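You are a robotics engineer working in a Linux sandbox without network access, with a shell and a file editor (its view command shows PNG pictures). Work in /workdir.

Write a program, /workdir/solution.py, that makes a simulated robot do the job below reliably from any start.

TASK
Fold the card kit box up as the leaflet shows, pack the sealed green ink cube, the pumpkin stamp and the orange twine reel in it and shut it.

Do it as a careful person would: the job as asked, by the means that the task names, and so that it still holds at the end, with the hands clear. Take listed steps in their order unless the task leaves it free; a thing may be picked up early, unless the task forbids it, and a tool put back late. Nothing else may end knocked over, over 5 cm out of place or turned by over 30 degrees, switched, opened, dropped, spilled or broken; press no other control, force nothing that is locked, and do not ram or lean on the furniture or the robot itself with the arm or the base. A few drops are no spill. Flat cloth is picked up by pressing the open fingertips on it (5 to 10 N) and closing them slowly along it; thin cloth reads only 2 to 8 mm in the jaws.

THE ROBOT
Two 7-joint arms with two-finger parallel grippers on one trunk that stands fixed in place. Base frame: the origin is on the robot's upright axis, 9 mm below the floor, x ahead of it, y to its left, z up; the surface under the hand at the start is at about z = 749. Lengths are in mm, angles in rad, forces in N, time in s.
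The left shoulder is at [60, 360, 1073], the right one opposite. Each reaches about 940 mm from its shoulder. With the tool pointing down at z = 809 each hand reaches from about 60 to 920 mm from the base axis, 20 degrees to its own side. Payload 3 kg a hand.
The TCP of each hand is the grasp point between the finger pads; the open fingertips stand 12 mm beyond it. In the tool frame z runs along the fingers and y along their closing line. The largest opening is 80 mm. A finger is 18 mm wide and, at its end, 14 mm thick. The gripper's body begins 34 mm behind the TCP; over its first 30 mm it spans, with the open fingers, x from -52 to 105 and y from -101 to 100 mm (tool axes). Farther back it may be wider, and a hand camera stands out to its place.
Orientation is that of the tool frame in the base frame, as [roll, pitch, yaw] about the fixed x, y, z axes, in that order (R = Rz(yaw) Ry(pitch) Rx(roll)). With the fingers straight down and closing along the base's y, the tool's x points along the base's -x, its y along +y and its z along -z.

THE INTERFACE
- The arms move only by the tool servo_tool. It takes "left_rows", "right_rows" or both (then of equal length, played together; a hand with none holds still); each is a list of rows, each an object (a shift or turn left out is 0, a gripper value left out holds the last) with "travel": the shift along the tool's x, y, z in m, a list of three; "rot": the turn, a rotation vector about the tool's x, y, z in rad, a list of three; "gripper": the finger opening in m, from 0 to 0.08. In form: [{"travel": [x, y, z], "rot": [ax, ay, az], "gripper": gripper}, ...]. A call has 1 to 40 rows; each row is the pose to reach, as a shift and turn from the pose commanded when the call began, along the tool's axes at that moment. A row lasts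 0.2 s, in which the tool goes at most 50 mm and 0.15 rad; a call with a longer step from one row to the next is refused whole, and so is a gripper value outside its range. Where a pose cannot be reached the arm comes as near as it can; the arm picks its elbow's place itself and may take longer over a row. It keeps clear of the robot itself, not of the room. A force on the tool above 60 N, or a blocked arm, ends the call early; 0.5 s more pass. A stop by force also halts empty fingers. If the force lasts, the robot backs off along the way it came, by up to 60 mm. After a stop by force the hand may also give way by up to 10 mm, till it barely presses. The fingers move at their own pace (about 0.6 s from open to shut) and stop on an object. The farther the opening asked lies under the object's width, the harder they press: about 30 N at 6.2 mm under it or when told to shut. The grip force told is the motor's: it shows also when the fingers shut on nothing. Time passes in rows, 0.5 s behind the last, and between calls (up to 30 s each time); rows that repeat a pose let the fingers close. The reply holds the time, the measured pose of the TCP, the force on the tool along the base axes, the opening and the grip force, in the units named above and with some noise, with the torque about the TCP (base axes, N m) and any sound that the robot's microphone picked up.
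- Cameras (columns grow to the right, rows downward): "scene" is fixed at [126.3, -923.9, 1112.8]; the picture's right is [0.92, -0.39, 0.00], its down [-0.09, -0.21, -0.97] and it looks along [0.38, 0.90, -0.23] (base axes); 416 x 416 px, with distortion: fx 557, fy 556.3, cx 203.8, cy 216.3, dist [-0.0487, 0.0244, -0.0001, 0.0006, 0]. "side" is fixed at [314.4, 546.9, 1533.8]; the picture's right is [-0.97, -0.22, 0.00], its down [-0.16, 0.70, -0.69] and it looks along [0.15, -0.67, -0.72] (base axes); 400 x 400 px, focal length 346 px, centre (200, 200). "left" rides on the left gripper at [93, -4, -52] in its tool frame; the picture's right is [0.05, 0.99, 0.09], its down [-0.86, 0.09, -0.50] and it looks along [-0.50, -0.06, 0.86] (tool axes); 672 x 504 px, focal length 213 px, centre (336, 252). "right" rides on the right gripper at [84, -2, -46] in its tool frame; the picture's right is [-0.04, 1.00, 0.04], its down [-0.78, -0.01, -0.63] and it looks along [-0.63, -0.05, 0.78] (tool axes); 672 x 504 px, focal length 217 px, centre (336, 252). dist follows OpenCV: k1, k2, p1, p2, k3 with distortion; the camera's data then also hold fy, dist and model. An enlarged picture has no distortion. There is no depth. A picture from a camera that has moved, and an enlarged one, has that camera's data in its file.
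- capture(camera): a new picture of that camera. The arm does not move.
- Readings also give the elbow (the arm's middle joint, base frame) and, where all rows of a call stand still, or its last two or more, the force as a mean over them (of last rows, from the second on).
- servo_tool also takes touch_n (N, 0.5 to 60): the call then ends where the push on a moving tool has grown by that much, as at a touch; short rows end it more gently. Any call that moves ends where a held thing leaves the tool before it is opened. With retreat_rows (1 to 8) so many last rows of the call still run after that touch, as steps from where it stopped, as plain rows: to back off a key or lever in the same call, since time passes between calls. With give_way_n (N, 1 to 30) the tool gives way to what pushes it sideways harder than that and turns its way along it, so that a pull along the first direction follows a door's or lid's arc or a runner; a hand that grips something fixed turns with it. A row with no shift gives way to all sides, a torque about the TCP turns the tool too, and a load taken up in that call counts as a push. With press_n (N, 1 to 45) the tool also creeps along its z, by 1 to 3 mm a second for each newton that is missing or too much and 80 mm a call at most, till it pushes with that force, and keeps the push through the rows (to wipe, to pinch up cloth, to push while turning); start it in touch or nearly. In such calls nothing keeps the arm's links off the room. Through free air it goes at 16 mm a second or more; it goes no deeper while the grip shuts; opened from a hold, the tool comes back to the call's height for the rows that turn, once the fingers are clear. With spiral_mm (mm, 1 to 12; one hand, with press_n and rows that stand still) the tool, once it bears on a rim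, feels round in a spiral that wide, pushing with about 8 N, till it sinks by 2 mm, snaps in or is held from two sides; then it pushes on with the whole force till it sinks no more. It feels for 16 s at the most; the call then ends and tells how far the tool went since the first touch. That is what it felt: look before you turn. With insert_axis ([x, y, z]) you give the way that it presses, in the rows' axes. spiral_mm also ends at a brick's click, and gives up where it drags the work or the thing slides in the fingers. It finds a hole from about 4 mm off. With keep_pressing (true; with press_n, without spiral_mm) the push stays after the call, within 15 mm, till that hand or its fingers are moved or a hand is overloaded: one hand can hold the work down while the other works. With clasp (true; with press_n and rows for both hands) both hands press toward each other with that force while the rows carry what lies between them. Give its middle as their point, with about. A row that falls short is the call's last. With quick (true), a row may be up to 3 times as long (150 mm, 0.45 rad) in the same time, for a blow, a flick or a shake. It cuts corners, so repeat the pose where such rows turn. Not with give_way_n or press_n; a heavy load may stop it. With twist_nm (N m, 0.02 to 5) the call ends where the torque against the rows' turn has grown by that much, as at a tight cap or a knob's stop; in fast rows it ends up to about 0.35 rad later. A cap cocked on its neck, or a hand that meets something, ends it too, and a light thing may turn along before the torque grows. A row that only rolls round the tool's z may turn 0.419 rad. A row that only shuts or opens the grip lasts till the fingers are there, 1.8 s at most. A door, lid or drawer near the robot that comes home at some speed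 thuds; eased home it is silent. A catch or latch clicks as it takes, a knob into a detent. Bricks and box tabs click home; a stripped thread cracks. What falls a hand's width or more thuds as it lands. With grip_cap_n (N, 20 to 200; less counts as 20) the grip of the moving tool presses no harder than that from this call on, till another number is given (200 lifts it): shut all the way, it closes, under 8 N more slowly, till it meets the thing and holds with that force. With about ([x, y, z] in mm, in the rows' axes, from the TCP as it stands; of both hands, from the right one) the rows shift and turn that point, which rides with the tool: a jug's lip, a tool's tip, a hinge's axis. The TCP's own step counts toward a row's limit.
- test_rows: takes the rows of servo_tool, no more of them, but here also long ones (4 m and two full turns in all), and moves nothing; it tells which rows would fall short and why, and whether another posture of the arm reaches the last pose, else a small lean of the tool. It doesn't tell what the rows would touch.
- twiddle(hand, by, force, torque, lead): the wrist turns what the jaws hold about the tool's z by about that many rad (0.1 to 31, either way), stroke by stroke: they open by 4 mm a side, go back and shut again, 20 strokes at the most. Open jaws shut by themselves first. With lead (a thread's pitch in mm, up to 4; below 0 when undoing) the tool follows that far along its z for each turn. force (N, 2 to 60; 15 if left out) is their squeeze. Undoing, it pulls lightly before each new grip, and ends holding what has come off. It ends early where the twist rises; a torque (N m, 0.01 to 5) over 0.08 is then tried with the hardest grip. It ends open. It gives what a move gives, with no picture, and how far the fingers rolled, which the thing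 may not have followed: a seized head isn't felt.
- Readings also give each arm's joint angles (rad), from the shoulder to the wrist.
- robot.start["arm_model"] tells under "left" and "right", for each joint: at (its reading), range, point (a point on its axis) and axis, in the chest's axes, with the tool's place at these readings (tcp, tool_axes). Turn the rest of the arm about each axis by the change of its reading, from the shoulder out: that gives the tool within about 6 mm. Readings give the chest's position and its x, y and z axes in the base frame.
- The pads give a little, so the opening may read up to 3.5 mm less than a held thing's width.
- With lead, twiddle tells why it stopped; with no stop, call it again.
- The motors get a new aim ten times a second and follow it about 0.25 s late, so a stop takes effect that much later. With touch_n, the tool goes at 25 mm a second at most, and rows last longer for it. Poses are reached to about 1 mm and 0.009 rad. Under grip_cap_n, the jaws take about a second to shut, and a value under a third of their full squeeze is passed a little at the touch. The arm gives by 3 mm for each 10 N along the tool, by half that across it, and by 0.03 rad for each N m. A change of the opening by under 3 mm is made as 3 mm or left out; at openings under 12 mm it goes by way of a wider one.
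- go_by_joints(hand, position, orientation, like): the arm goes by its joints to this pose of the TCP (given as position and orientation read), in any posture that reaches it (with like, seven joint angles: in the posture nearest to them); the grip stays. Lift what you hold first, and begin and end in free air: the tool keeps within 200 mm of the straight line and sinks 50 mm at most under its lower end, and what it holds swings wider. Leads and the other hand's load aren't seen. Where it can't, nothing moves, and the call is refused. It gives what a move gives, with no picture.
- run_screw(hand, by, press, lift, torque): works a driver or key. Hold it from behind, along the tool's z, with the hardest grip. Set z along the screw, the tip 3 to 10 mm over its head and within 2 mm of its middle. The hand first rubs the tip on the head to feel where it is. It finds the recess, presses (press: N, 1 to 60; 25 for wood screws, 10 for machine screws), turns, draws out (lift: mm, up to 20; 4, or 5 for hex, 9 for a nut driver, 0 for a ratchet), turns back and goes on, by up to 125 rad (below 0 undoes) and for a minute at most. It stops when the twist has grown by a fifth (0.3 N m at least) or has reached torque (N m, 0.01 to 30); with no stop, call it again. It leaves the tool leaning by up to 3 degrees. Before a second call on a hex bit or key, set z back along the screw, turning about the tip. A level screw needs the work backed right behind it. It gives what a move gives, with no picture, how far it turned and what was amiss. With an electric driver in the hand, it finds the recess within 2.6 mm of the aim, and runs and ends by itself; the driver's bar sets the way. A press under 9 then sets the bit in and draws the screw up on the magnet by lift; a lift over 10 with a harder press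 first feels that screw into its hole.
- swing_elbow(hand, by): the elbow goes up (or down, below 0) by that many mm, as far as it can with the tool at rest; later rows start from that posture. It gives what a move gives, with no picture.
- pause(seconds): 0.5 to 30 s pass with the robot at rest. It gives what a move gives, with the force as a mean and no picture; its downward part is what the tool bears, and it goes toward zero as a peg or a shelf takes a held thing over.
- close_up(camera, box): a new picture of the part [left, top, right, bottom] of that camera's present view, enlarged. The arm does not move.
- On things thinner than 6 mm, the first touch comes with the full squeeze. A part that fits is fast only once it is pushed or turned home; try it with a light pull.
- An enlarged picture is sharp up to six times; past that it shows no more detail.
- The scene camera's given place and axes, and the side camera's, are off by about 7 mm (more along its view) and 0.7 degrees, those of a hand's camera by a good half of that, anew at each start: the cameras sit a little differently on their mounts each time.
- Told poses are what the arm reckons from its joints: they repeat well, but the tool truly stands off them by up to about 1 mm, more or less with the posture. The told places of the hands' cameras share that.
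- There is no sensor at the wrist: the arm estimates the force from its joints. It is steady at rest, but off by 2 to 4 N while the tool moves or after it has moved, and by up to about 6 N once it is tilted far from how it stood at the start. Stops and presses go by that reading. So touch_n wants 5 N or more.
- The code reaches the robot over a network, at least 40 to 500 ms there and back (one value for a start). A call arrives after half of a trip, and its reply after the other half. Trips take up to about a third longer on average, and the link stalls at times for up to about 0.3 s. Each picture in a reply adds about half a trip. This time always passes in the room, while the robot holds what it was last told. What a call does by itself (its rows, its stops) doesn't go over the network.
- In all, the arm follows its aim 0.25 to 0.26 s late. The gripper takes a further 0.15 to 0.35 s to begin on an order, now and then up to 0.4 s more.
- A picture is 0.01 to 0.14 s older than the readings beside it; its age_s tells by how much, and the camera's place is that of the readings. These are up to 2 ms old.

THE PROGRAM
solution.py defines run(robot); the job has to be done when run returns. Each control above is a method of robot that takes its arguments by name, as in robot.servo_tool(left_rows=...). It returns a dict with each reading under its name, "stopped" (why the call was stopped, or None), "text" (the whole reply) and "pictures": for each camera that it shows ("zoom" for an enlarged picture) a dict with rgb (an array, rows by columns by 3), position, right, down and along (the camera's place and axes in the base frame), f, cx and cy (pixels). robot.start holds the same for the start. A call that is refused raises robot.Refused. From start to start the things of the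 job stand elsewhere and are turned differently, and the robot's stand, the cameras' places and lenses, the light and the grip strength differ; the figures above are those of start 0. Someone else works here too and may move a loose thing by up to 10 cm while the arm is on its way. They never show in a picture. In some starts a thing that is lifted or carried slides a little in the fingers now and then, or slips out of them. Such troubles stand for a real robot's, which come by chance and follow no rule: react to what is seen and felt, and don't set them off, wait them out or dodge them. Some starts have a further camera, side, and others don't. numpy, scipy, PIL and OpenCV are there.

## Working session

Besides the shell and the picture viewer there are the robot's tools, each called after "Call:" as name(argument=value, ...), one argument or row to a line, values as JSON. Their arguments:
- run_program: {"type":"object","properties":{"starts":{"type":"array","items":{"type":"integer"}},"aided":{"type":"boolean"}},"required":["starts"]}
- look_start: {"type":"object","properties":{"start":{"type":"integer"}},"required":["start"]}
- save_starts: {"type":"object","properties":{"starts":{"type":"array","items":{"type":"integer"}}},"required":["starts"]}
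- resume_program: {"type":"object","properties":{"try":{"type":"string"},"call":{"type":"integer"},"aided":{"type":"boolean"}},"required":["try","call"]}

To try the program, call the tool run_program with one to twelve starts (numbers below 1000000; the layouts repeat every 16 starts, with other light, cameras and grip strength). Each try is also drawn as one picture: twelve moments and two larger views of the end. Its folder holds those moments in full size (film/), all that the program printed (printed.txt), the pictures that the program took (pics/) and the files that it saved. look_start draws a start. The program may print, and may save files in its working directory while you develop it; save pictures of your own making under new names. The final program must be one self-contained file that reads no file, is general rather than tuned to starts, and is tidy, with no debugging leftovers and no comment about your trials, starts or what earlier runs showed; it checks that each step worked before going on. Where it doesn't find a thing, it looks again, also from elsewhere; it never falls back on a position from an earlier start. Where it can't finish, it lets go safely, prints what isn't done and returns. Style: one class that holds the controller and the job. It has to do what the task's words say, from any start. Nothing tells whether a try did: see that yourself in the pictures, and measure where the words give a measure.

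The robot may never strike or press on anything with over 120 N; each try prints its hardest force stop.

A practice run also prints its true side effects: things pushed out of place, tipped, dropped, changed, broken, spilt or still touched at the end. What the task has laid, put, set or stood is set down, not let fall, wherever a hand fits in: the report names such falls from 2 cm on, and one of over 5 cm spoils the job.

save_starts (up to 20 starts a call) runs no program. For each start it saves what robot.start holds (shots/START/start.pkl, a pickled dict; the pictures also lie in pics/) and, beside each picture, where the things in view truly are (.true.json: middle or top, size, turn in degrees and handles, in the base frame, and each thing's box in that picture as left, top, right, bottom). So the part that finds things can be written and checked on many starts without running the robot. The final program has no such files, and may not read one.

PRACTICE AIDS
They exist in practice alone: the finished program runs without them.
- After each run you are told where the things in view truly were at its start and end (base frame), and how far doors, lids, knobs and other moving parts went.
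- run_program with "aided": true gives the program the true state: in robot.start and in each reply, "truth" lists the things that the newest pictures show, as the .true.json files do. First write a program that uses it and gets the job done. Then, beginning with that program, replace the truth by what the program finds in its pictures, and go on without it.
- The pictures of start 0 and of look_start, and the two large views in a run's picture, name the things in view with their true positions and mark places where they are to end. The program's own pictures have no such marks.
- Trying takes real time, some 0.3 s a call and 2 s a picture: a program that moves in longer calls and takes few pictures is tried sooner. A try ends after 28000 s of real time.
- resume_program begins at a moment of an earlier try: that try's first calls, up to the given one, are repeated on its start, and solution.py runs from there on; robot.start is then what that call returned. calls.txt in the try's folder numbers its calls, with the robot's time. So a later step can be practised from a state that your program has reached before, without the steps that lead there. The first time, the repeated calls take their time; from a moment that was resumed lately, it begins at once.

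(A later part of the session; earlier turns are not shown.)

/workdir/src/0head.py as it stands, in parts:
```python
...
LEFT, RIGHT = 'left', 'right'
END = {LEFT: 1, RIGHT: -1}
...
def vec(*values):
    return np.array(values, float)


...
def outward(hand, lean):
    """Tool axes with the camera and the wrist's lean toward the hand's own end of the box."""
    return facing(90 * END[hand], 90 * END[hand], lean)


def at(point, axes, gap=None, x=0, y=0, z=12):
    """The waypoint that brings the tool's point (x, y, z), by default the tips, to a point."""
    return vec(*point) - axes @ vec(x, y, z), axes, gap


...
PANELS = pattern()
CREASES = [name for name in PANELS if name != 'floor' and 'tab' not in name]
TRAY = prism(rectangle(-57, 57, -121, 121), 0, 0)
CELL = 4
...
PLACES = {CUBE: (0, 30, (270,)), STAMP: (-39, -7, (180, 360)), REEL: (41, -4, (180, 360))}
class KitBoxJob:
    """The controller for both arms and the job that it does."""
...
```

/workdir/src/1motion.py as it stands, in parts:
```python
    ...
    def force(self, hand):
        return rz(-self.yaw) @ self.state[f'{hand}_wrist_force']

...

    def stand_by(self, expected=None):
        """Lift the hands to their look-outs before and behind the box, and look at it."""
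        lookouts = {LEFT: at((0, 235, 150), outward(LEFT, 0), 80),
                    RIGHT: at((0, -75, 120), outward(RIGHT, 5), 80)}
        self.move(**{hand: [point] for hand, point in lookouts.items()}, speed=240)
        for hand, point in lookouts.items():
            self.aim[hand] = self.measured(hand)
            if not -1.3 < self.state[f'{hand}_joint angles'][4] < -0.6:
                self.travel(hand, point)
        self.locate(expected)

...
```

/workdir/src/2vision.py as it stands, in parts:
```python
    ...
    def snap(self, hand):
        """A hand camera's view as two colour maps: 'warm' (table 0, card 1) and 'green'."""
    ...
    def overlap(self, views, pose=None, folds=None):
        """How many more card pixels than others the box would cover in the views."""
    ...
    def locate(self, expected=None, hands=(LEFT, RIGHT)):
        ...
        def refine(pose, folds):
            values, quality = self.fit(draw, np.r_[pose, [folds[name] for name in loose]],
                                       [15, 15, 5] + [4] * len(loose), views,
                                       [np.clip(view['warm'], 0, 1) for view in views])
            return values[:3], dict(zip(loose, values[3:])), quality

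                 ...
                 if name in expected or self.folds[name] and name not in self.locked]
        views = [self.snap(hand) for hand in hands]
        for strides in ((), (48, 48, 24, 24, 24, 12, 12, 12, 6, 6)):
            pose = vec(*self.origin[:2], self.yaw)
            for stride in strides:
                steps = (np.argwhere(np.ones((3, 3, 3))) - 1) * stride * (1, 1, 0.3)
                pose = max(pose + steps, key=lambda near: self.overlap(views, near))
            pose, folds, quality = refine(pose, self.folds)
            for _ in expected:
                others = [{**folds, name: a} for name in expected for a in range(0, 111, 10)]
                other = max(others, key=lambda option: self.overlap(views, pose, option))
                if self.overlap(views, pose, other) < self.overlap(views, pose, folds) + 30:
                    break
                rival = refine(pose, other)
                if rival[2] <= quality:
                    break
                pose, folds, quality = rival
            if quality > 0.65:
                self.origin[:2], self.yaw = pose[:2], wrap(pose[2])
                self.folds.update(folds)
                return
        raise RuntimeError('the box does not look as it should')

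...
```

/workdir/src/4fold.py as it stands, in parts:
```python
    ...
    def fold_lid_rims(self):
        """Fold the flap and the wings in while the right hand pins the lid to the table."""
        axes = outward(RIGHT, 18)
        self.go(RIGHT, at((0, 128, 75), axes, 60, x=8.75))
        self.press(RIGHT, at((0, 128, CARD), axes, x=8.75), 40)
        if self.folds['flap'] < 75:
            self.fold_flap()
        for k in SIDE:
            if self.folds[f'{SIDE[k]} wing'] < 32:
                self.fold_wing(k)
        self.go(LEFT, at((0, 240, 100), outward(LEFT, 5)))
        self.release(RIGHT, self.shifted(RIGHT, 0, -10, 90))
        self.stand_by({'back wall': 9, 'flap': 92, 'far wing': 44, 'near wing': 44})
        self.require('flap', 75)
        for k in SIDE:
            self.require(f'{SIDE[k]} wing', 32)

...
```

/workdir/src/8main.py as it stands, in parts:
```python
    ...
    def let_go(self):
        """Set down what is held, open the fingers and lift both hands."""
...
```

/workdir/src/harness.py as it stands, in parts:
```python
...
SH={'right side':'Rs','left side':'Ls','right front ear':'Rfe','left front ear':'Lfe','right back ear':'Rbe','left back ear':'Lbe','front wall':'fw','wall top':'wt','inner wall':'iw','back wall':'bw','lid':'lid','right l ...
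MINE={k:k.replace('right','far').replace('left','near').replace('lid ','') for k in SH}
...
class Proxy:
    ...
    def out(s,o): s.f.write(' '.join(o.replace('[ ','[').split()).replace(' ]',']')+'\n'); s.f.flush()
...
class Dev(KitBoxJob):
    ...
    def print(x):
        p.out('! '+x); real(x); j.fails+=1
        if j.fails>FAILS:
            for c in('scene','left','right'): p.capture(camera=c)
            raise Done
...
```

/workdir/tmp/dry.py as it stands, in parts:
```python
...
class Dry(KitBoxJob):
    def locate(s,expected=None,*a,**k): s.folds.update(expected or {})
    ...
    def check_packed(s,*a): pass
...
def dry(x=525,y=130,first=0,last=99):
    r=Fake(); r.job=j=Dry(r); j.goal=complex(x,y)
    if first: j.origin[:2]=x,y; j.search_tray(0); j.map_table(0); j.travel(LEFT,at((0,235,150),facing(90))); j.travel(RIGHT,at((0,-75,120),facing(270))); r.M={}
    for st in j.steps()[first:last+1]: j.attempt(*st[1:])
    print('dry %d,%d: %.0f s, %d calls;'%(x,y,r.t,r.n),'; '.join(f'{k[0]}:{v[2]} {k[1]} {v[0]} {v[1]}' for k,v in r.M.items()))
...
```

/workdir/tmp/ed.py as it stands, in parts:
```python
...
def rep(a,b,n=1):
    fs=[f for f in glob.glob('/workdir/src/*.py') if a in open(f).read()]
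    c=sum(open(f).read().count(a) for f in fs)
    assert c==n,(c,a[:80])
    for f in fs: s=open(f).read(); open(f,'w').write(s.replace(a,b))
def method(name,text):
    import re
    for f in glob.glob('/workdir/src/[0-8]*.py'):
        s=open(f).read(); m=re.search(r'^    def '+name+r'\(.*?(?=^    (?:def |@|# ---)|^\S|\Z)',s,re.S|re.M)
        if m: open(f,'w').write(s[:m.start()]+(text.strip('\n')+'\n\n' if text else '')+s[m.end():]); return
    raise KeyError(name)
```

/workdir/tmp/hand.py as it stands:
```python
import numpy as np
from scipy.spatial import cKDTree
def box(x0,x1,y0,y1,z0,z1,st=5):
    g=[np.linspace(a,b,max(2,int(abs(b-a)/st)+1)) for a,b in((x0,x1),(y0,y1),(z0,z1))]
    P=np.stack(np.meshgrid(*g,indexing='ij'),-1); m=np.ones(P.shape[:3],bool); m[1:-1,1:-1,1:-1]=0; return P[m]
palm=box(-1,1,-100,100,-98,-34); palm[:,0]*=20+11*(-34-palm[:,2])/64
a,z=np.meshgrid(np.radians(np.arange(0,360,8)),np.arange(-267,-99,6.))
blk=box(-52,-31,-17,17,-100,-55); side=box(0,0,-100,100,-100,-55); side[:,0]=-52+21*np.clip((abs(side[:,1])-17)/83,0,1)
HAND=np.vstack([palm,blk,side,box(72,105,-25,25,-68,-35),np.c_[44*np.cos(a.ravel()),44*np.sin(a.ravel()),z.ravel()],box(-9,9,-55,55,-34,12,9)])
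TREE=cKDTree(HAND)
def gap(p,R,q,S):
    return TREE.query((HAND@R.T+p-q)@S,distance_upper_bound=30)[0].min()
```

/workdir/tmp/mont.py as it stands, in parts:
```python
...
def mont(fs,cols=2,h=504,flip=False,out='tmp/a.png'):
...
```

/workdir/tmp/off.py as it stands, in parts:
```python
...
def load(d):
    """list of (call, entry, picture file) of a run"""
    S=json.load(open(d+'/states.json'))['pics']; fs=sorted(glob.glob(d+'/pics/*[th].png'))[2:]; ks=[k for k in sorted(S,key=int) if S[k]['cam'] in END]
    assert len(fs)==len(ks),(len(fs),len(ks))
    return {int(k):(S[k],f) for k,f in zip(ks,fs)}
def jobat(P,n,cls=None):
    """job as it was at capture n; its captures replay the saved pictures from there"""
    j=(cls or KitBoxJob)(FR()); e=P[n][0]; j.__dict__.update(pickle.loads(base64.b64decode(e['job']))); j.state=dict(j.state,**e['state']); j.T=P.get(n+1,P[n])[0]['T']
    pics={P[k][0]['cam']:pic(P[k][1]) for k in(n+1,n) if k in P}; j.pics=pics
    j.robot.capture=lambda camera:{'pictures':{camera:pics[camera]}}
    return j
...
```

```bash
cd /workdir && cat src/5pack.py src/6shut.py src/8main.py src/harness.py; cat tmp/off.py tmp/t10.py tmp/t9.py tmp/l tmp/c tmp/ed.py
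```

```text
    # ------------------------------------------------------------------ packing

    def goods_likeness(self, view):
        """How much each pixel off the box looks like goods rather than tray or table."""
        box = self.silhouette([self.project(view, solid) for solid in self.box_solids()],
                              view['warm'].shape)
        likeness = np.maximum(np.clip((view['warm'] - 0.45) / 0.45, 0, 1),
                              np.clip(view['green'], 0, 1))
        return np.where(cv2.dilate(box, np.ones((9, 9))), np.float32('nan'), likeness)

    def fit_good(self, name, start, spread, views):
        """Fit x, y, yaw, length, width and the top's height of one of the goods to the views."""
        def draw(values, view):
            x, y, yaw, length, width, top = values
            solid = prism(unit * (length / 2, width / 2), 4, top)
            return [self.project(view, solid @ rz(yaw).T + (x, y, self.origin[2]))]

        turns = np.arange(0, 360, 20)
        unit = np.c_[cos(turns), sin(turns)] if name == REEL else np.array(rectangle(-1, 1, -1, 1))
        return self.fit(draw, start, spread, views, list(map(self.goods_likeness, views)),
                        (10, 8, 6, 4, 3, 3))

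    def search_goods(self, views):
        """The goods that lie outside the box, by name, each as fit_good gives it."""
        for view in views:
            view['goods'] = self.goods_likeness(view)
        goods, warm, green = (np.nan_to_num(self.plan_view(views, key, 27))
                              for key in ('goods', 'warm', 'green'))
        goods *= (self.clearance['tall'] > 12) & (self.clearance['rim'] > 12)
        likely = (cv2.blur(goods, (17, 17)) < 0.65) * (1 - self.clearance['tray'] / 300)
        colours = {CUBE: green > 0.5, STAMP: warm > 2, REEL: (warm > 1.05) & (green < 0.5)}
        found = {}
        for name in [name for name in colours if name not in self.packed]:
            score = likely * cv2.GaussianBlur(goods * (1 + colours[name]), (0, 0), 1.8)
            length, width, height = SIZES[name]
            while name not in found and score.max() > 0.8:
                spot = GRID[np.unravel_index(score.argmax(), score.shape)]
                score *= np.linalg.norm(GRID - spot, axis=2) > 32
                fits = [self.fit_good(name, vec(*spot, yaw, length, width, height + 4),
                                      (10, 10, 40, 3, 3, 2), views) for yaw in range(0, 180, 30)]
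                values, quality = max(fits, key=lambda result: result[1])
                if quality > 0.5:
                    found[name] = values
                    likely = likely * (np.linalg.norm(GRID - values[:2], axis=2) > 32)
        return found

    def find_goods(self, name):
        """Look over the tray, then round it, till the named one of the goods is seen."""
        tray, box = complex(*self.tray[:2]), complex(*self.origin[:2])
        for spot, height in ((tray, 165), ((tray + box) / 2, 200), (tray - 60, 280)):
            views = []
            for azimuth in (270, 180):
                self.hover(RIGHT, spot, height, azimuth, 80)
                views.append(self.snap(RIGHT))
            goods = self.search_goods(views)
            if name in goods:
                return goods
        raise RuntimeError(f'the {name} was not found')

    def choose_grip(self, name, goods):
        """The hand's turn against a thing and the width to grip, with most room for the fingers."""
        x, y, yaw, length, width, _ = goods[name]
        others = [values for other, values in goods.items() if other != name]
        grips = []
        for turn in range(0, 360, 15 if name == REEL else 90):
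            span = length if turn % 180 == 90 else width
            azimuth = 260 + wrap(yaw + turn - 260)
            heading = np.exp(1j * np.radians(azimuth))
            fingers = complex(x, y) + heading * 1j * (span / 2 + 16) * vec(1, -1)
            body = complex(x, y) + heading * np.array([105, 100j, -100j])
            room = min([12, self.room('tall', body).min() - 15]
                       + [abs(fingers - complex(*o[:2])).min() - np.hypot(*o[3:5]) / 2 - 10
                          for o in others])
            if 135 < azimuth < 375:
                grips.append((room - abs(azimuth - 240) / 30 - 2 * span, turn, span))
        return max(grips)[1:]

    def pick(self, name):
        """Grip one of the goods; gives the fingertips' height over its foot and its width."""
        goods = self.find_goods(name)
        turn, span = self.choose_grip(name, goods)
        values = goods[name]
        self.hover(RIGHT, complex(*values[:2]), 55, 260 + wrap(values[2] + turn - 260), 80)
        values, quality = self.fit_good(name, values, (4, 4, 6, 0.1, 0.1, 0.1), [self.snap(RIGHT)])
        if quality < 0.5:
            raise RuntimeError(f'the {name} is no longer where it was seen')
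        x, y, azimuth = values[0], values[1], values[2] + turn
        tips = prism(rectangle(-9, 9, -span / 2 - 23, span / 2 + 23), 0, 0) @ rz(azimuth).T
        tips = (tips + (x, y, 0) - self.tray) @ rz(self.tray[2])
        height = 8 if (abs(tips[:, :2]) < (44, 104)).all() else 13.5
        self.go(RIGHT, self.over(x, y, 38, azimuth, min(span + 18, 80)), rest=2)
        if self.go(RIGHT, self.over(x, y, height, azimuth), speed=25, touch_n=7):
            raise RuntimeError(f'a finger met something beside the {name}')
        self.go(RIGHT, self.shifted(RIGHT, gap=0), rest=3, grip_cap_n=22)
        if abs(self.gap(RIGHT) - span) > 8:
            raise RuntimeError(f'the {name} is not squarely between the fingers')
        return height - 4, self.gap(RIGHT)

    def pack(self, name):
        """Carry one of the goods low over the wall and set it down on the box's floor."""
        foot, width = self.pick(name)
        u, v, azimuths = PLACES[name]
        azimuth = min(azimuths, key=lambda a: abs(a - self.azimuth(RIGHT)))
        for height in (foot + 50, foot + 62, foot + 70):
            self.go(RIGHT, self.shifted(RIGHT, dz=height + 12 - self.pose(RIGHT)[0][2]), speed=100)
            spot = self.origin + rz(self.yaw) @ (u, v, 0)
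            self.hover(RIGHT, complex(*spot[:2]), height, azimuth + self.yaw)
            self.locate()
            if np.linalg.norm(self.pose(RIGHT)[0][:2] - (u, v)) < 6:
                break
        else:
            raise RuntimeError('the box does not stay in its place')
        self.go(RIGHT, at((u, v, foot + CARD + 14), facing(azimuth)), speed=80)
        landed = self.go(RIGHT, at((u, v, foot - 4), facing(azimuth)), speed=20, touch_n=5)
        height = self.pose(RIGHT, measured=True)[0][2] - 12 - foot - CARD
        if not landed or height > 13 or abs(self.gap(RIGHT) - width) > 6:
            raise RuntimeError(f'the {name} was not set down on the floor of the box')
        self.go(RIGHT, self.shifted(RIGHT, gap=width + 9), rest=3)
        self.packed.add(name)
        self.go(RIGHT, self.shifted(RIGHT, dz=35), self.shifted(RIGHT, 0, -15, 60), speed=100)
        self.stand_by()

    # ------------------------------------------------------------------ shutting

    def lid_opening(self):
        return 180 - self.folds['back wall'] - self.folds['lid']

    def lower_lid(self):
        """Push the lid over with the left palm, squeeze both wings in and lower them in the box."""
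        def far(u, opening, lean=0, back=0):
            axes, tilt = ry(lean) @ facing(127), rx(17 - opening)
            tcp = vec(u - (axes @ (8.75, -14, 12))[0], 35, 0)
            tcp[2] = (34 + ((72 if lean else 22, 0, 0) - tcp) @ axes[:, 2]) / axes[2, 2]
            ridge = vec(0, 66 + back - 123.5 * cos(opening), 43.8 + 123.5 * sin(opening))
            return ridge + tilt @ tcp, tilt @ axes, 0

        def near(u, opening, lean=0):
            return at((-u, 66 - 98 * cos(opening) - 35 * sin(opening),
                       42.5 + 98 * sin(opening) - 35 * cos(opening)),
                      rx(7 - opening / 2) @ facing(180, 180, lean), 20, x=-8.75, y=-24)

        wide, aside = 53, at((-150, -140, 85), facing(215), 20)
        self.carry_box()
        self.hold_wall(25, lean=26)
        self.go(LEFT, (vec(60, 245, 120), facing(127), 0), (vec(116, 235, 90), facing(127), 0))
        self.go(LEFT, (vec(118, 112, 90), facing(127), 0), speed=100)
        self.go(LEFT, far(101, wide), speed=60)
        self.release(RIGHT, self.shifted(RIGHT, -20, -40, 28, 20), aside)
        try:
            self.folds.update({'back wall': 90, 'lid': 35})
            self.locate()
            self.move([far(101, wide)], [near(150, wide), near(104, wide)])
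            self.move([far(85, wide)], [near(85, wide)], speed=30)
            for u in (69, 67, 65):
                self.move([far(u, wide, 21)], [near(u + 1, wide, 8)], speed=20)
                if (self.force(LEFT) - self.force(RIGHT))[0] > 16:
                    break
            for opening in (40, 33, 26):
                self.move([far(u, opening, 21)], [near(u + 1, opening, 8)], speed=25)
                if (self.force(LEFT) + self.force(RIGHT))[2] > 16:
                    self.move([far(u, wide, 21)], [near(u + 1, wide, 8)], speed=40)
                    raise RuntimeError('a wing came down on a wall')
        except RuntimeError:
            self.folds.update({'back wall': 47, 'lid': 25})
            self.move([far(104, wide)], [self.shifted(RIGHT, -40)], speed=40)
            self.go(RIGHT, self.shifted(RIGHT, -30), aside)
            self.go(LEFT, far(104, wide, back=60), (vec(100, 140, 160), facing(127), 0),
                    (vec(80, 240, 160), facing(127), 0), speed=100)
            raise
        self.move([far(97, 26)], [near(100, 26, 8)], speed=30)
        self.go(LEFT, far(97, 23), speed=20)
        self.move([self.shifted(LEFT, 5, 0, 30), self.shifted(LEFT, 0, 100, 40)],
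                  [self.shifted(RIGHT, -10, -30, 10), at((-110, -130, 95), facing(225))])
        self.folds.update({'back wall': 88, 'far wing': 88, 'near wing': 88})
        self.stand_by({'lid': 68, 'far wing': 88, 'near wing': 88})
        if self.lid_opening() > 35:
            raise RuntimeError('the lid sprang open again')

    def tuck_flap(self):
        """Square the box between the hands, guide the flap behind the wall and press the lid."""
        def back(v, z):
            return at((0, v, z), outward(LEFT, 12), 80, x=-8.75)

        def front(v, z):
            return at((0, v, z), outward(RIGHT, 12), 70, x=-8.75)

        self.move([back(110, 80), back(80, 15)], [front(-95, 70), front(-82, 28)])
        self.move([back(74, 15)], [front(-64, 28)], speed=40)
        self.move([back(72, 15)], [front(-60, 28)], speed=20)
        self.origin += rz(self.yaw) @ (0, 6, 0)
        self.go(RIGHT, front(-72, 28), front(-72, 53), front(-54, 53), speed=60)
        self.go(RIGHT, front(-54, 41), speed=40)
        self.go(LEFT, back(75, 20), back(75, 70), self.on_lid(90, 60, 58, 25))
        for lid in (70, 76, 82):
            self.go(LEFT, self.on_lid(90, lid, 58, 25), speed=20)
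            if self.force(LEFT)[2] > 22:
                raise RuntimeError('the flap came down on the front wall')
        self.release(RIGHT, self.shifted(RIGHT, 0, -40, 22))
        self.go(LEFT, self.on_lid(90, 94, 58, 25), speed=20, rest=5)
        self.release(LEFT)
        self.folds.update({'back wall': 90, 'flap': 90})
        self.stand_by({'lid': 90, 'far wing': 88, 'near wing': 88})

    def shut(self):
        if self.lid_opening() > 35:
            self.lower_lid()
        self.tuck_flap()
        for k in SIDE:
            self.require(f'{SIDE[k]} wing', 70)
        if self.lid_opening() > 4:
            raise RuntimeError('the lid does not lie flush')

    # ------------------------------------------------------------------ the job

    def let_go(self):
        """Set down what is held, open the fingers and lift both hands."""
        for hand in (RIGHT, LEFT):
            self.aim[hand] = self.measured(hand)
            if self.state[f'{hand}_gripper_force'] > 10 and self.gap(hand) < 60:
                if self.gap(hand) > 19:
                    self.go(hand, self.shifted(hand, dz=10 - self.pose(hand)[0][2]), touch_n=6)
                self.go(hand, self.shifted(hand, gap=self.gap(hand) + 18), rest=3)
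            self.release(hand)
        self.move(**{hand: [self.shifted(hand, dz=max(110 - self.pose(hand)[0][2], 1))]
                     for hand in END}, speed=80)

    def attempt(self, step, *arguments):
        """Do a step; after a setback let go, look afresh and try again."""
        for setbacks in range(5):
            try:
                if setbacks:
                    self.let_go()
                    if step != self.lay_out:
                        self.stand_by({name: angle for name, angle in self.folds.items()
                                       if name in CREASES and name not in self.locked})
                step(*arguments)
                return True
            except (RuntimeError, self.robot.Refused) as setback:
                print(f'{step.__name__}: {setback}')
        return False

    def steps(self):
        return [('laying the blank out', self.lay_out),
                ('folding the near side up', self.fold_side, -1),
                ('folding the far side up', self.fold_side, 1),
                ('folding the back ears in', self.fold_ears, LEFT),
                ('folding the front ears in', self.fold_ears, RIGHT),
                ('folding and locking the front wall', self.fold_front),
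                ('squaring the back ears', self.tuck_back_ears),
                ('folding the back wall', self.crease_back_wall),
                ('folding the wings and the flap', self.fold_lid_rims),
                ('raising the lid', self.raise_lid),
                *((f'packing the {name}', self.pack, name) for name in PLACES),
                ('shutting the box', self.shut)]

    def run(self):
        steps = self.steps()
        while steps and self.attempt(*steps[0][1:]):
            del steps[0]
        if not steps:
            print('The box is folded, packed and shut.')
            return
        try:
            self.let_go()
        except (RuntimeError, self.robot.Refused) as setback:
            print(f'let_go: {setback}')
        print('Not done: ' + ', '.join(step[0] for step in steps) + '.')


def run(robot):
    KitBoxJob(robot).run()


# ---- development harness
import sys,json,pickle,base64,traceback,time
np.set_printoptions(precision=1,suppress=True,linewidth=250)
SH={'right side':'Rs','left side':'Ls','right front ear':'Rfe','left front ear':'Lfe','right back ear':'Rbe','left back ear':'Lbe','front wall':'fw','wall top':'wt','inner wall':'iw','back wall':'bw','lid':'lid','right lid wing':'Rw','left lid wing':'Lw','lid flap':'fl'}
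MINE={k:k.replace('right','far').replace('left','near').replace('lid ','') for k in SH}
class Done(BaseException): pass
class Proxy:
    def __init__(s,r): s.r=r; s.start=r.start; s.Refused=r.Refused; s.n=0; s.T={}; s.last={}; s.f=open('log.txt','w'); s.st={}; s.el=0; s.see(r.start)
    def see(s,r):
        for t in r.get('truth') or []: s.T[t['name']]=t
        s.fresh={t['name'] for t in r.get('truth') or []}
    def out(s,o): s.f.write(' '.join(o.replace('[ ','[').split()).replace(' ]',']')+'\n'); s.f.flush()
    def ang(s):
        o=[]
        for k,n in SH.items():
            t=s.T.get('card kit box '+k)
            if t and abs(t['now']-s.last.get(n,0))>1.5: o.append(f"{n}={t['now']:.0f}"); s.last[n]=t['now']
        for k in('card kit box','sealed green ink cube','pumpkin stamp','orange twine reel','kit goods tray','kit box leaflet'):
            t=s.T.get(k)
            if t:
                b=np.r_[t['centre'],t['yaw'],t['tilt']]
                if abs(b-s.last.get(k,0)).max()>1.5: o.append(k.split()[-1]+str(b.astype(int))); s.last[k]=b
        return '| '+' '.join(o)
    def __getattr__(s,name):
        def call(**k):
            st=[f for f in traceback.extract_stack()[:-1] if hasattr(KitBoxJob,f.name) and f.name not in('go','move','run','attempt','snap')]
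            tag=f'{st[-1].name}:{st[-1].lineno}' if st else '-'
            try: r=getattr(s.r,name)(**k)
            except s.Refused as e: s.out(f'! refused {tag} {e}'); raise
            s.n+=1; s.see(r); j=s.job
            if name=='capture':
                s.st[s.n]=dict(state={a:b for a,b in j.state.items() if a.startswith(('left_','right_'))},job=j.dump(),T=dict(s.T),tag=tag,cam=k['camera'],pos=list(r['pictures'][k['camera']]['position'])); return r
            old=j.state; j.state=r; o=f'{s.n} {tag}'
            for h in END:
                if h+'_rows' in k or k.get('hand')==h: o+=f" {h[0]}{j.pose(h,1)[0]} F{np.round(j.force(h)).astype(int)} g{j.gap(h)} w{r[h+'_joint angles'][4]:.1f}"
                elif np.linalg.norm(j.force(h))>8: o+=f" H{np.linalg.norm(j.force(h)):.0f}"
            j.state=old; s.el=max(s.el,r['left_elbow'][1])
            s.out(o+' '+s.ang())
            for l in r['text'].split('\n'):
                if not l.startswith(('stops so','t:','left_','right_','chest','left joints','right joints','truth')) and 'was asked' not in l: s.out('! '+l[:170])
            return r
        return call
class Dev(KitBoxJob):
    def dump(s): return base64.b64encode(pickle.dumps({k:v for k,v in s.__dict__.items() if k not in('robot','state','saved')})).decode()
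    def check(s,tag):
        T=s.robot.T; t=T.get('card kit box'); o=f'~ {tag} q{s.q:.2f}'
        o+=f" err{vec(*s.origin[:2],s.yaw)-(*t['centre'][:2],t['yaw'])}"+'?'*('card kit box' not in s.robot.fresh) if t else f' at{s.origin} {s.yaw:.1f}'
        for k,n in SH.items():
            t=T.get('card kit box '+k); a=s.folds[MINE[k]]
            if t and abs(a-t['now'])>5: o+=f" {n}={a:.0f}/{t['now']:.0f}"+'?'*(t['name'] not in s.robot.fresh)
            elif not t and a and MINE[k] not in s.locked: o+=f' {n}={a:.0f}'
        s.robot.out(o)
    def fit(s,*a,**k): r=super().fit(*a,**k); s.q=r[1]; return r
    def locate(s,*a,**k):
        try: super().locate(*a,**k)
        finally: s.check('locate')
    def calibrate(s,v): q=super().calibrate(v); s.check(f'calib z{s.origin[2]:.1f} {s.mount[LEFT]} {s.mount[RIGHT]}'); return q
    def plan_pushes(s,g): p=super().plan_pushes(g); s.robot.out(f'~ plan {g} {[(a[0],a[1],a[4],int(b)) for a,b in p]}'); return p
    def search_goods(s,v):
        g=super().search_goods(v)
        for n,x in g.items():
            t=[t for k,t in s.robot.T.items() if k.endswith(n)]
            s.robot.out(f"~ {n} {x-np.r_[t[0]['centre'][:2],t[0]['yaw'],t[0]['size'][:2],t[0]['foot_top_z'][1]-s.origin[2]] if t else x}")
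        return g
    def steps(s): return super().steps()[FIRST:]
    def attempt(s,step,*a):
        i=[x[1:] for x in KitBoxJob.steps(s)].index((step,*a)); s.saved[i]=(s.robot.n,s.dump(),dict(s.robot.T))
        s.robot.out(f"# {i} {step.__name__}{a} call {s.robot.n} t{s.state['t']:.0f} elbow{s.robot.el:.0f}"); s.robot.el=0
        if i>LAST: raise Done
        s.fails=0; return super().attempt(step,*a)
def run(robot):
    global print
    p=Proxy(robot); p.job=j=Dev(p); j.saved={}; real=print
    def print(x):
        p.out('! '+x); real(x); j.fails+=1
        if j.fails>FAILS:
            for c in('scene','left','right'): p.capture(camera=c)
            raise Done
    if RESUME: p.n=RESUME[0]; j.__dict__.update(pickle.loads(base64.b64decode(RESUME[1]))); p.T={**RESUME[2],**p.T}
    try: j.run()
    except Done: pass
    finally: p.out(f"# end t{j.state['t']:.0f} elbow{p.el:.0f}"); json.dump(dict(steps=j.saved,pics=p.st),open('states.json','w'))
"""offline use of the vision code on saved pictures"""
import sys,pickle,time; sys.path.insert(0,'/workdir/tmp'); from ld import *
from mont import mont
exec(''.join(open(f).read() for f in sorted(glob.glob('/workdir/src/[0-8]*.py'))))
np.set_printoptions(precision=2,suppress=True,linewidth=200)
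class FR:
    def __init__(s): s.start=pickle.load(open('/workdir/shots/1/start.pkl','rb'))
    def capture(s,camera): return {'pictures':{camera:s.p}}
def mkjob(): return KitBoxJob(FR())
def view(j,f,S=None):
    h='left' if 'left' in f else 'right'; j.robot.p=p=pic(f)
    if S is not None:
        def err(z):
            R=Rotation.from_euler('xyz',z['st'][h+'_orientation']).as_matrix(); return np.linalg.norm(z['st'][h+'_position']+R@[88,0,-48]-p['position'])+.01*abs(z['n']-int(f.split('/')[-1][:3]))
        j.state=dict(j.state,**min(S.values(),key=err)['st'])
    v=j.snap(h); v['rgb']=p['rgb']; return v
def overlay(j,v,solids):
    m=j.silhouette([j.project(v,s) for s in solids],v['warm'].shape); im=np.clip(v['rgb']/j.white[v['hand']]*1.2,0,255).astype('u1')
    im[np.isnan(v['warm'])]//=np.array([2,2,1],'u1'); im[m>cv2.erode(m,None)]=(0,255,0); return im[:,:,::-1].copy()
import base64
def load(d):
    """list of (call, entry, picture file) of a run"""
    S=json.load(open(d+'/states.json'))['pics']; fs=sorted(glob.glob(d+'/pics/*[th].png'))[2:]; ks=[k for k in sorted(S,key=int) if S[k]['cam'] in END]
    assert len(fs)==len(ks),(len(fs),len(ks))
    return {int(k):(S[k],f) for k,f in zip(ks,fs)}
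def jobat(P,n,cls=None):
    """job as it was at capture n; its captures replay the saved pictures from there"""
    j=(cls or KitBoxJob)(FR()); e=P[n][0]; j.__dict__.update(pickle.loads(base64.b64decode(e['job']))); j.state=dict(j.state,**e['state']); j.T=P.get(n+1,P[n])[0]['T']
    pics={P[k][0]['cam']:pic(P[k][1]) for k in(n+1,n) if k in P}; j.pics=pics
    j.robot.capture=lambda camera:{'pictures':{camera:pics[camera]}}
    return j
def show(j): return [overlay(j,dict(j.snap(h),rgb=j.pics[h]['rgb']),j.box_solids()) for h in END if h in j.pics]
"""replay every locate of runs; 'all' = measure every crease"""
from off import *
exec(open('/workdir/src/harness.py').read().split('class Done')[0])
class J(KitBoxJob):
    def fit(s,*a,**k): r=super().fit(*a,**k); s.q=max(s.q,r[1]); return r
def test(d,n,exp,hands=(LEFT,RIGHT)):
    P=load('runs/'+d); j=jobat(P,n,J); j.q=0; t0=time.time()
    if exp=='all': exp={k:v for k,v in j.folds.items() if k in CREASES and k not in j.locked}
    try: j.locate(exp,hands)
    except RuntimeError as e: print(e)
    t=j.T['card kit box']; print(d[-2:],n,'q%.2f t%.1f'%(j.q,time.time()-t0),vec(*j.origin[:2],j.yaw)-(*t['centre'][:2],t['yaw']),' '.join(f"{a}={j.folds[MINE[k]]:.0f}/{j.T['card kit box '+k]['now']:.0f}" for k,a in SH.items() if abs(j.folds[MINE[k]]-j.T['card kit box '+k]['now'])>4))
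if __name__=='__main__':
    test('072_start16',195,{'front wall':45,'wall top':22,'near side':56},[RIGHT]); test('072_start19',303,{'front wall':45,'wall top':22,'near side':56},[RIGHT])
    test('072_start16',201,'all'); test('072_start21',235,'all'); E={'back wall': 9, 'flap': 92, 'far wing': 44, 'near wing': 44}
    test('072_start19',407,E); test('072_start21',372,E); test('072_start19',110,{'far side':57})
from off import *
ims=[]
for a in sys.argv[1:]:
    d,n=a.split(':'); P=load('runs/'+d); n=min(k for k in P if k>=int(n)); j=jobat(P,n); print(n,{k:round(v) for k,v in j.folds.items() if v}); ims+=show(j)
mont(ims,2,400)
#!/bin/bash
# tmp/l RUN [pattern]
for d in /workdir/runs/$1*; do echo "== ${d##*/}"; grep -E "${2:-^[#~!]}" $d/log.txt | cut -c1-${W:-200}; done
#!/bin/bash
# tmp/c RUN START pattern before [max]
echo "== $2"; grep -m ${5:-9} -B $4 -E "$3" /workdir/runs/$1_start$2/log.txt | sed -E 's/ (cube|stamp|reel)\[[^]]*\]//g; s/\(the readings.*//; s/the force on the tool passed its limit//' | cut -c1-${W:-150}
import glob
def rep(a,b,n=1):
    fs=[f for f in glob.glob('/workdir/src/*.py') if a in open(f).read()]
    c=sum(open(f).read().count(a) for f in fs)
    assert c==n,(c,a[:80])
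    for f in fs: s=open(f).read(); open(f,'w').write(s.replace(a,b))
def method(name,text):
    import re
    for f in glob.glob('/workdir/src/[0-8]*.py'):
        s=open(f).read(); m=re.search(r'^    def '+name+r'\(.*?(?=^    (?:def |@|# ---)|^\S|\Z)',s,re.S|re.M)
        if m: open(f,'w').write(s[:m.start()]+(text.strip('\n')+'\n\n' if text else '')+s[m.end():]); return
    raise KeyError(name)
```

```bash
cd /workdir && cat tmp/dry.py; ls runs | tail -30
```

```text
"""dry run against a fake robot with min-norm IK; vision stubbed.  dry.py [x y [first last]]"""
from off import *
import hand,traceback,arm
Rot=Rotation
class Fake:
    class Refused(Exception): pass
    def __init__(s): s.start=pickle.load(open('/workdir/shots/1/start.pkl','rb')); s.st=dict(s.start); s.t=0; s.n=0; s.M={}
    def rep(s,**k): s.n+=1; return dict(s.st,**{**dict(text='heard: click, click',stopped=None),**k})
    def note(s,kind,val,more=''):
        fs=[f for f in traceback.extract_stack() if f.filename=='<string>' and f.name not in('run','go','move','attempt','shut','fold_front')]; key=(fs[0].name,kind)
        if key not in s.M or val<s.M[key][0]: s.M[key]=(round(val),more,fs[0].lineno)
    def servo_tool(s,**k):
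        W=[]; names=[f.name for f in traceback.extract_stack()]
        for h in END:
            R=Rot.from_euler('xyz',s.st[h+'_orientation']); n=len(k.get('left_rows') or k['right_rows'])
            W.append([(s.st[h+'_position']+R.apply(x['travel'])*1000,(R*Rot.from_rotvec(x['rot'])).as_matrix()) for x in k.get(h+'_rows',[dict(travel=[0,0,0],rot=[0,0,0])]*n)])
        for ab in zip(*W):
            for h,w in zip(END,ab):
                if h+'_rows' in k:
                    q,e=arm.follow(s.job,h,s.st[h+'_joint angles'],*w); s.st[h+'_joint angles']=list(q)
                    if e>.01: s.note('reach',-e*300,h)
            if np.linalg.norm(ab[0][0]-ab[1][0])<330:
                g=hand.gap(*ab[0],*ab[1]); a=arm.gap(s.job,s.st['left_joint angles'],s.st['right_joint angles'])
                if g<6: s.note('hands',g)
                if a[0]<LIM: s.note('arms',a[0],a[1]+'-'+a[2])
            y=arm.frames(s.job,LEFT,s.st['left_joint angles'])[3][1][1]
            if y>640: s.note('elbow',-y)
        for h,w in zip(END,W):
            if h+'_rows' in k:
                r=k[h+'_rows']; s.st[h+'_position']=list(w[-1][0]); s.st[h+'_orientation']=list(Rot.from_matrix(w[-1][1]).as_euler('xyz'))
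                P=np.array([[0,0,0]]+[x['travel'] for x in r]); Q=Rot.from_rotvec([[0,0,0]]+[x['rot'] for x in r])
                assert np.linalg.norm(np.diff(P,axis=0),axis=1).max()<=.05 and (Q[:-1].inv()*Q[1:]).magnitude().max()<=.15,'step too long'
                assert all(0<=x.get('gripper',0)<=.08 for x in r); json.dumps(r)
                s.st[h+'_finger_gap']=34
        s.t+=n*.2+.7
        return s.rep(text='as much as was asked',stopped='x') if 'touch_n' in k and 'pick' not in names else s.rep()
    def go_by_joints(s,hand,position,orientation,like=None):
        json.dumps([position,orientation,like])
        if like is None: s.note('noik',0,hand)
        else: s.st[hand+'_joint angles']=like
        s.st[hand+'_position']=position; s.st[hand+'_orientation']=orientation; s.t+=2; return s.rep()
    def capture(s,camera): return s.rep()
class Dry(KitBoxJob):
    def locate(s,expected=None,*a,**k): s.folds.update(expected or {})
    def calibrate(s,v): return 1
    def work_place(s): return s.goal
    def search_blank(s,v): s.origin[:2]=460,200; s.yaw=10; return True
    def search_tray(s,v): s.tray=vec(489,-88,-98); return True
    def map_table(s,v): s.clearance={k:np.full(GRID.shape[:2],500.) for k in('tray','tall','rim')}
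    def search_goods(s,v): return {n:vec(400+80*i,-100,20,*SIZES[n]) for i,n in enumerate(SIZES)}
    def fit_good(s,n,v,*a): return v,1
    def check_packed(s,*a): pass
LIM=20
def dry(x=525,y=130,first=0,last=99):
    r=Fake(); r.job=j=Dry(r); j.goal=complex(x,y)
    if first: j.origin[:2]=x,y; j.search_tray(0); j.map_table(0); j.travel(LEFT,at((0,235,150),facing(90))); j.travel(RIGHT,at((0,-75,120),facing(270))); r.M={}
    for st in j.steps()[first:last+1]: j.attempt(*st[1:])
    print('dry %d,%d: %.0f s, %d calls;'%(x,y,r.t,r.n),'; '.join(f'{k[0]}:{v[2]} {k[1]} {v[0]} {v[1]}' for k,v in r.M.items()))
if __name__=='__main__': dry(*map(int,sys.argv[1:]))
062_start1
063_start1
064_start1
065_start1
066_start1
067_start16
067_start18
067_start19
067_start20
067_start21
067_start22
067_start24
067_start25
067_start27
067_start28
067_start29
067_start30
068_start16
068_start18
068_start19
068_start21
069_start18
070_start18
071_start18
072_start16
072_start17
072_start19
072_start21
072_start24
072_start27
```

```bash
cd /workdir && cat > tmp/t11.py <<'E'
from t10 import *
E={'back wall': 9, 'flap': 92, 'far wing': 44, 'near wing': 44}
ims=[]
for d,n in(('072_start19',407),('072_start21',372)):
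    P=load('runs/'+d); j=jobat(P,n,J); j.q=0
    print({k:round(v) for k,v in j.folds.items() if v}); print({a:round(j.T['card kit box '+k]['now']) for k,a in SH.items()})
    j.folds['lid']=0; j.folds.update(E); views=[j.snap(h) for h in END]
    for name in E:
        for v in views: print(name,v['hand'],[int(j.overlap([v],None,{name:a})-j.overlap([v])) for a in range(0,111,10)])
    j.locate(E); print(j.q,{k:round(v) for k,v in j.folds.items() if k in E})
    for v in views: ims.append(cv2.applyColorMap(np.clip(np.nan_to_num(v['warm'])*170,0,255).astype('u1'),cv2.COLORMAP_JET)[60:400,130:540].copy())
mont(ims,2,400)
E
python3 tmp/t11.py
```

```text
{'front wall': 90, 'wall top': 80, 'inner wall': 99, 'back wall': 9, 'lid': -1, 'flap': 92, 'far side': 88, 'far front ear': 90, 'far back ear': 85, 'far wing': 44, 'near side': 88, 'near front ear': 90, 'near back ear': 85, 'near wing': 44}
{'Rs': 88, 'Ls': 88, 'Rfe': 90, 'Lfe': 90, 'Rbe': 86, 'Lbe': 88, 'fw': 89, 'wt': 80, 'iw': 98, 'bw': 11, 'lid': 0, 'Rw': 45, 'Lw': 42, 'fl': 92}
back wall left [-396, -6, -1237, -3101, -4173, -4925, -5899, -5968, -5931, -5868, -5675, -5486]
back wall right [-485, 29, -469, -742, -813, -882, -949, -1004, -1026, -1044, -1056, -1067]
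flap left [-651, -521, -343, -129, 55, 26, 3, 1, 0, 0, 0, 0]
flap right [-181, -122, -73, -30, 2, 27, 33, 32, 28, 7, -31, -77]
far wing left [-137, -100, -67, -36, -2, 11, 22, -4, -69, -145, -226, -312]
far wing right [-35, -30, -25, -16, -3, 2, -16, -45, -81, -114, -132, -160]
near wing left [-134, -102, -67, -40, -11, 12, 18, -14, -66, -142, -217, -296]
near wing right [-58, -46, -38, -25, -6, 3, -14, -43, -73, -109, -135, -163]
0.8943298969072165 {'back wall': 11, 'flap': 31, 'far wing': 48, 'near wing': 45}
{'front wall': 90, 'wall top': 80, 'inner wall': 99, 'back wall': 7, 'lid': -1, 'flap': 37, 'far side': 88, 'far front ear': 90, 'far back ear': 85, 'far wing': 60, 'near side': 88, 'near front ear': 90, 'near back ear': 85, 'near wing': 1}
{'Rs': 89, 'Ls': 89, 'Rfe': 90, 'Lfe': 90, 'Rbe': 87, 'Lbe': 87, 'fw': 89, 'wt': 81, 'iw': 98, 'bw': 0, 'lid': -1, 'Rw': 0, 'Lw': 0, 'fl': 41}
back wall left [472, -149, -1797, -3798, -4817, -5561, -6710, -6999, -6933, -6726, -6431, -6167]
back wall right [-150, -66, -778, -1606, -2466, -2951, -3293, -3445, -3479, -3502, -3532, -3566]
flap left [-508, -357, -146, 120, 404, 142, 11, 6, 3, 0, 0, 0]
flap right [-81, -25, 24, 41, 7, -21, -30, -34, -29, -6, 29, 10]
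far wing left [141, 98, 56, 21, 0, 2, -9, 11, -17, -71, -144, -216]
far wing right [65, 48, 29, 18, 4, -3, -11, -24, -44, -56, -68, -80]
near wing left [116, 88, 50, 25, 11, 6, 9, 24, 0, -46, -116, -189]
near wing right [60, 44, 26, 18, 3, -4, -7, -22, -35, -43, -58, -75]
0.8132387706855791 {'back wall': 1, 'flap': 64, 'far wing': 41, 'near wing': 41}
```

View /workdir/tmp/a.png

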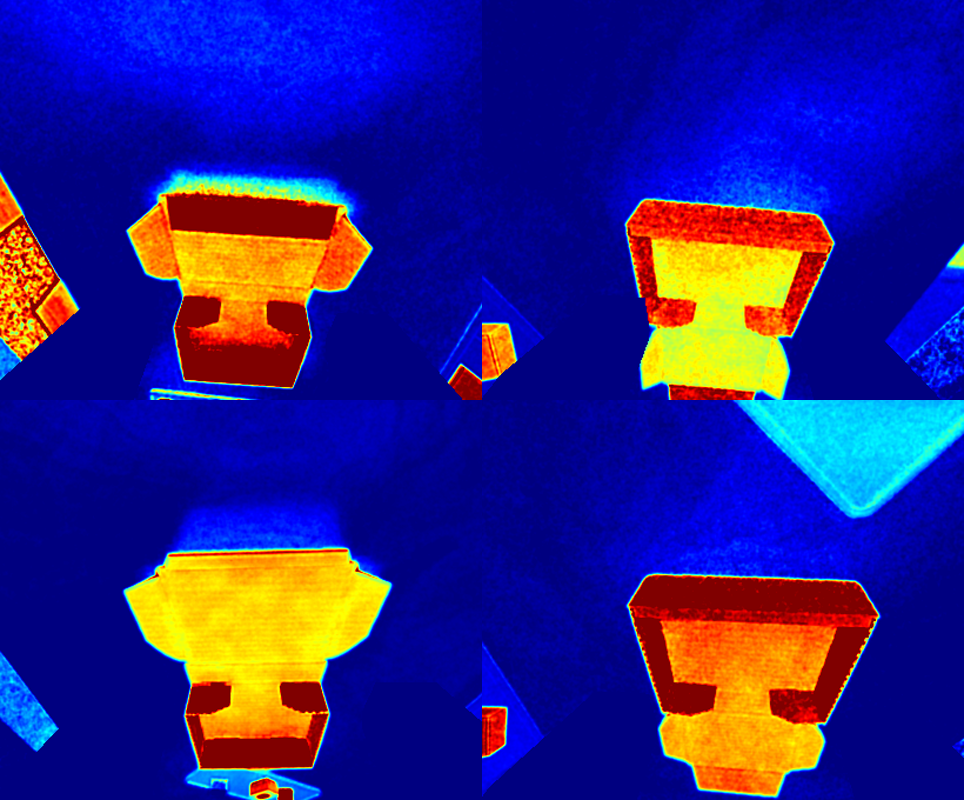

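```bash
cd /workdir && cat > tmp/e.py <<'E'
from ed import *
rep('''            for _ in expected:
                others = [{**folds, name: a} for name in expected for a in range(0, 111, 10)]
                other = max(others, key=lambda option: self.overlap(views, pose, option))
                if self.overlap(views, pose, other) < self.overlap(views, pose, folds) + 30:
                    break
                rival = refine(pose, other)
                if rival[2] <= quality:
                    break
                pose, folds, quality = rival
''','''            for name in expected:
                other = max(({**folds, name: angle} for angle in range(0, 111, 10)),
                            key=lambda option: self.overlap(views, pose, option))
                if self.overlap(views, pose, other) > self.overlap(views, pose, folds) + 60:
                    pose, folds, quality = refine(pose, other)
''')
E
python3 tmp/e.py
cat > tmp/t12.py <<'E'
"""replay all locates with expected folds"""
from t10 import *
from multiprocessing import Pool
def one(d):
    P=load('runs/'+d); out=[]
    for n in sorted(P):
        if not(P[n][0]['tag'].startswith('locate') and P[n][0]['cam']=='left' and n+1 in P): continue
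        j=jobat(P,n,J); j.q=0
        exp={k:v for k,v in j.folds.items() if isinstance(v,int) and k not in j.locked and not(k=='flap' and v>60)}
        if not exp: continue
        try: j.locate(exp)
        except RuntimeError as e: out.append(str(e))
        t=j.T['card kit box']; e=vec(*j.origin[:2],j.yaw)-(*t['centre'][:2],t['yaw'])
        bad=' '.join(f"{a}={exp[MINE[k]]}>{j.folds[MINE[k]]:.0f}/{j.T['card kit box '+k]['now']:.0f}" for k,a in SH.items() if MINE[k] in exp and abs(j.folds[MINE[k]]-j.T['card kit box '+k]['now'])>7)
        if bad or abs(e).max()>2: out.append(f'{d[-2:]} {n} q{j.q:.2f} {e} {bad}')
    return out
if __name__=='__main__':
    for o in Pool(6).map(one,[d.split('/')[-1] for d in sorted(glob.glob(f'runs/{sys.argv[1]}*'))]): print(*o,sep='\n')
E
nproc; python3 tmp/t12.py 072
```

```text
2
the box does not look as it should
16 195 q0.64 [ 4.  -1.5 -1.2] 
16 201 q0.99 [ 0.2  0.3 -0.1] Rfe=78>77/60

19 303 q0.77 [0.2 0.1 0.4] wt=18>29/41 iw=2>10/-1
19 369 q0.92 [-0.2 -0.2 -0.1] bw=7>11/-0 fl=37>29/36
19 457 q0.79 [-0.7 -0.5  0.7] bw=45>44/91
21 372 q0.89 [ 0.1 -0.2 -0.3] bw=7>9/-0
21 456 q1.00 [ 0.1 -0.1  0.2] bw=45>45/91
```

```bash
cd /workdir && cat > tmp/e.py <<'E'
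from ed import *
rep('''        self.stand_by({'back wall': 9, 'flap': 92, 'far wing': 44, 'near wing': 44})
''','''        self.stand_by({'back wall': 9, 'flap': 92, 'far wing': 44, 'near wing': 44}, behind=150)
''')
rep('''    def stand_by(self, expected=None):''','''    def stand_by(self, expected=None, behind=235):''')
rep('''LEFT: at((0, 235, 150), outward(LEFT, 0), 80),''','''LEFT: at((0, behind, 150), outward(LEFT, 0), 80),''')
method('attempt','''
    def attempt(self, panels, step, *arguments):
        """Do a step; after a setback let go, measure the panels it works on and try again."""
        for setbacks in range(5):
            try:
                if setbacks:
                    self.let_go()
                    if step != self.lay_out:
                        self.stand_by({name: angle for name, angle in self.folds.items()
                                       if name.endswith(panels) and name not in self.locked})
                step(*arguments)
                return True
            except (RuntimeError, self.robot.Refused) as setback:
                print(f'{step.__name__}: {setback}')
        return False
''')
method('steps','''
    def steps(self):
        """The leaflet's steps: their names, the panels they bend, and the calls that do them."""
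        return [('laying the blank out', (), self.lay_out),
                ('folding the near side up', 'near side', self.fold_side, -1),
                ('folding the far side up', 'far side', self.fold_side, 1),
                ('folding the back ears in', 'back ear', self.fold_ears, LEFT),
                ('folding the front ears in', 'front ear', self.fold_ears, RIGHT),
                ('locking the front wall', ('front wall', 'wall top', 'inner wall', 'side'),
                 self.fold_front),
                ('squaring the back ears', 'back ear', self.tuck_back_ears),
                ('folding the back wall', ('back wall', 'flap'), self.crease_back_wall),
                ('folding the wings and the flap', 'wing', self.fold_lid_rims),
                ('raising the lid', 'back wall', self.raise_lid),
                *((f'packing the {name}', (), self.pack, name) for name in PLACES),
                ('shutting the box', ('back wall', 'lid', 'wing'), self.shut)]
''')
rep('''CREASES = [name for name in PANELS if name != 'floor' and 'tab' not in name]
''','')
rep('''    def attempt(s,step,*a):
        i=[x[1:] for x in KitBoxJob.steps(s)]''','''    def attempt(s,pn,step,*a):
        i=[x[2:] for x in KitBoxJob.steps(s)]''')
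rep('super().attempt(step,*a)','super().attempt(pn,step,*a)')
E
python3 tmp/e.py
python3 - <<'E'
s=open('/workdir/tmp/dry.py').read()
s=s.replace("    def check_packed(s,*a): pass\n","""    def force(s,h):
        f=sys._getframe(1)
        return f.f_locals['away']*20 if f.f_code.co_name=='pry' and 'w' in f.f_locals else vec(0,0,0)
""")
open('/workdir/tmp/dry.py','w').write(s)
E
./mk fails=2
```

```text
dry 525,130: 540 s, 319 calls; lay_out:762 noik 0 left; hold_far_side:889 hands 5 ; crease_front_wall:914 hands 6 ; roll_inner_wall:930 hands 1 ; release:301 hands 0 ; fold_lid_rims:1077 hands 3 ; raise_lid:1103 elbow -658 ; lower_lid:1265 arms -5 j6-j7
```

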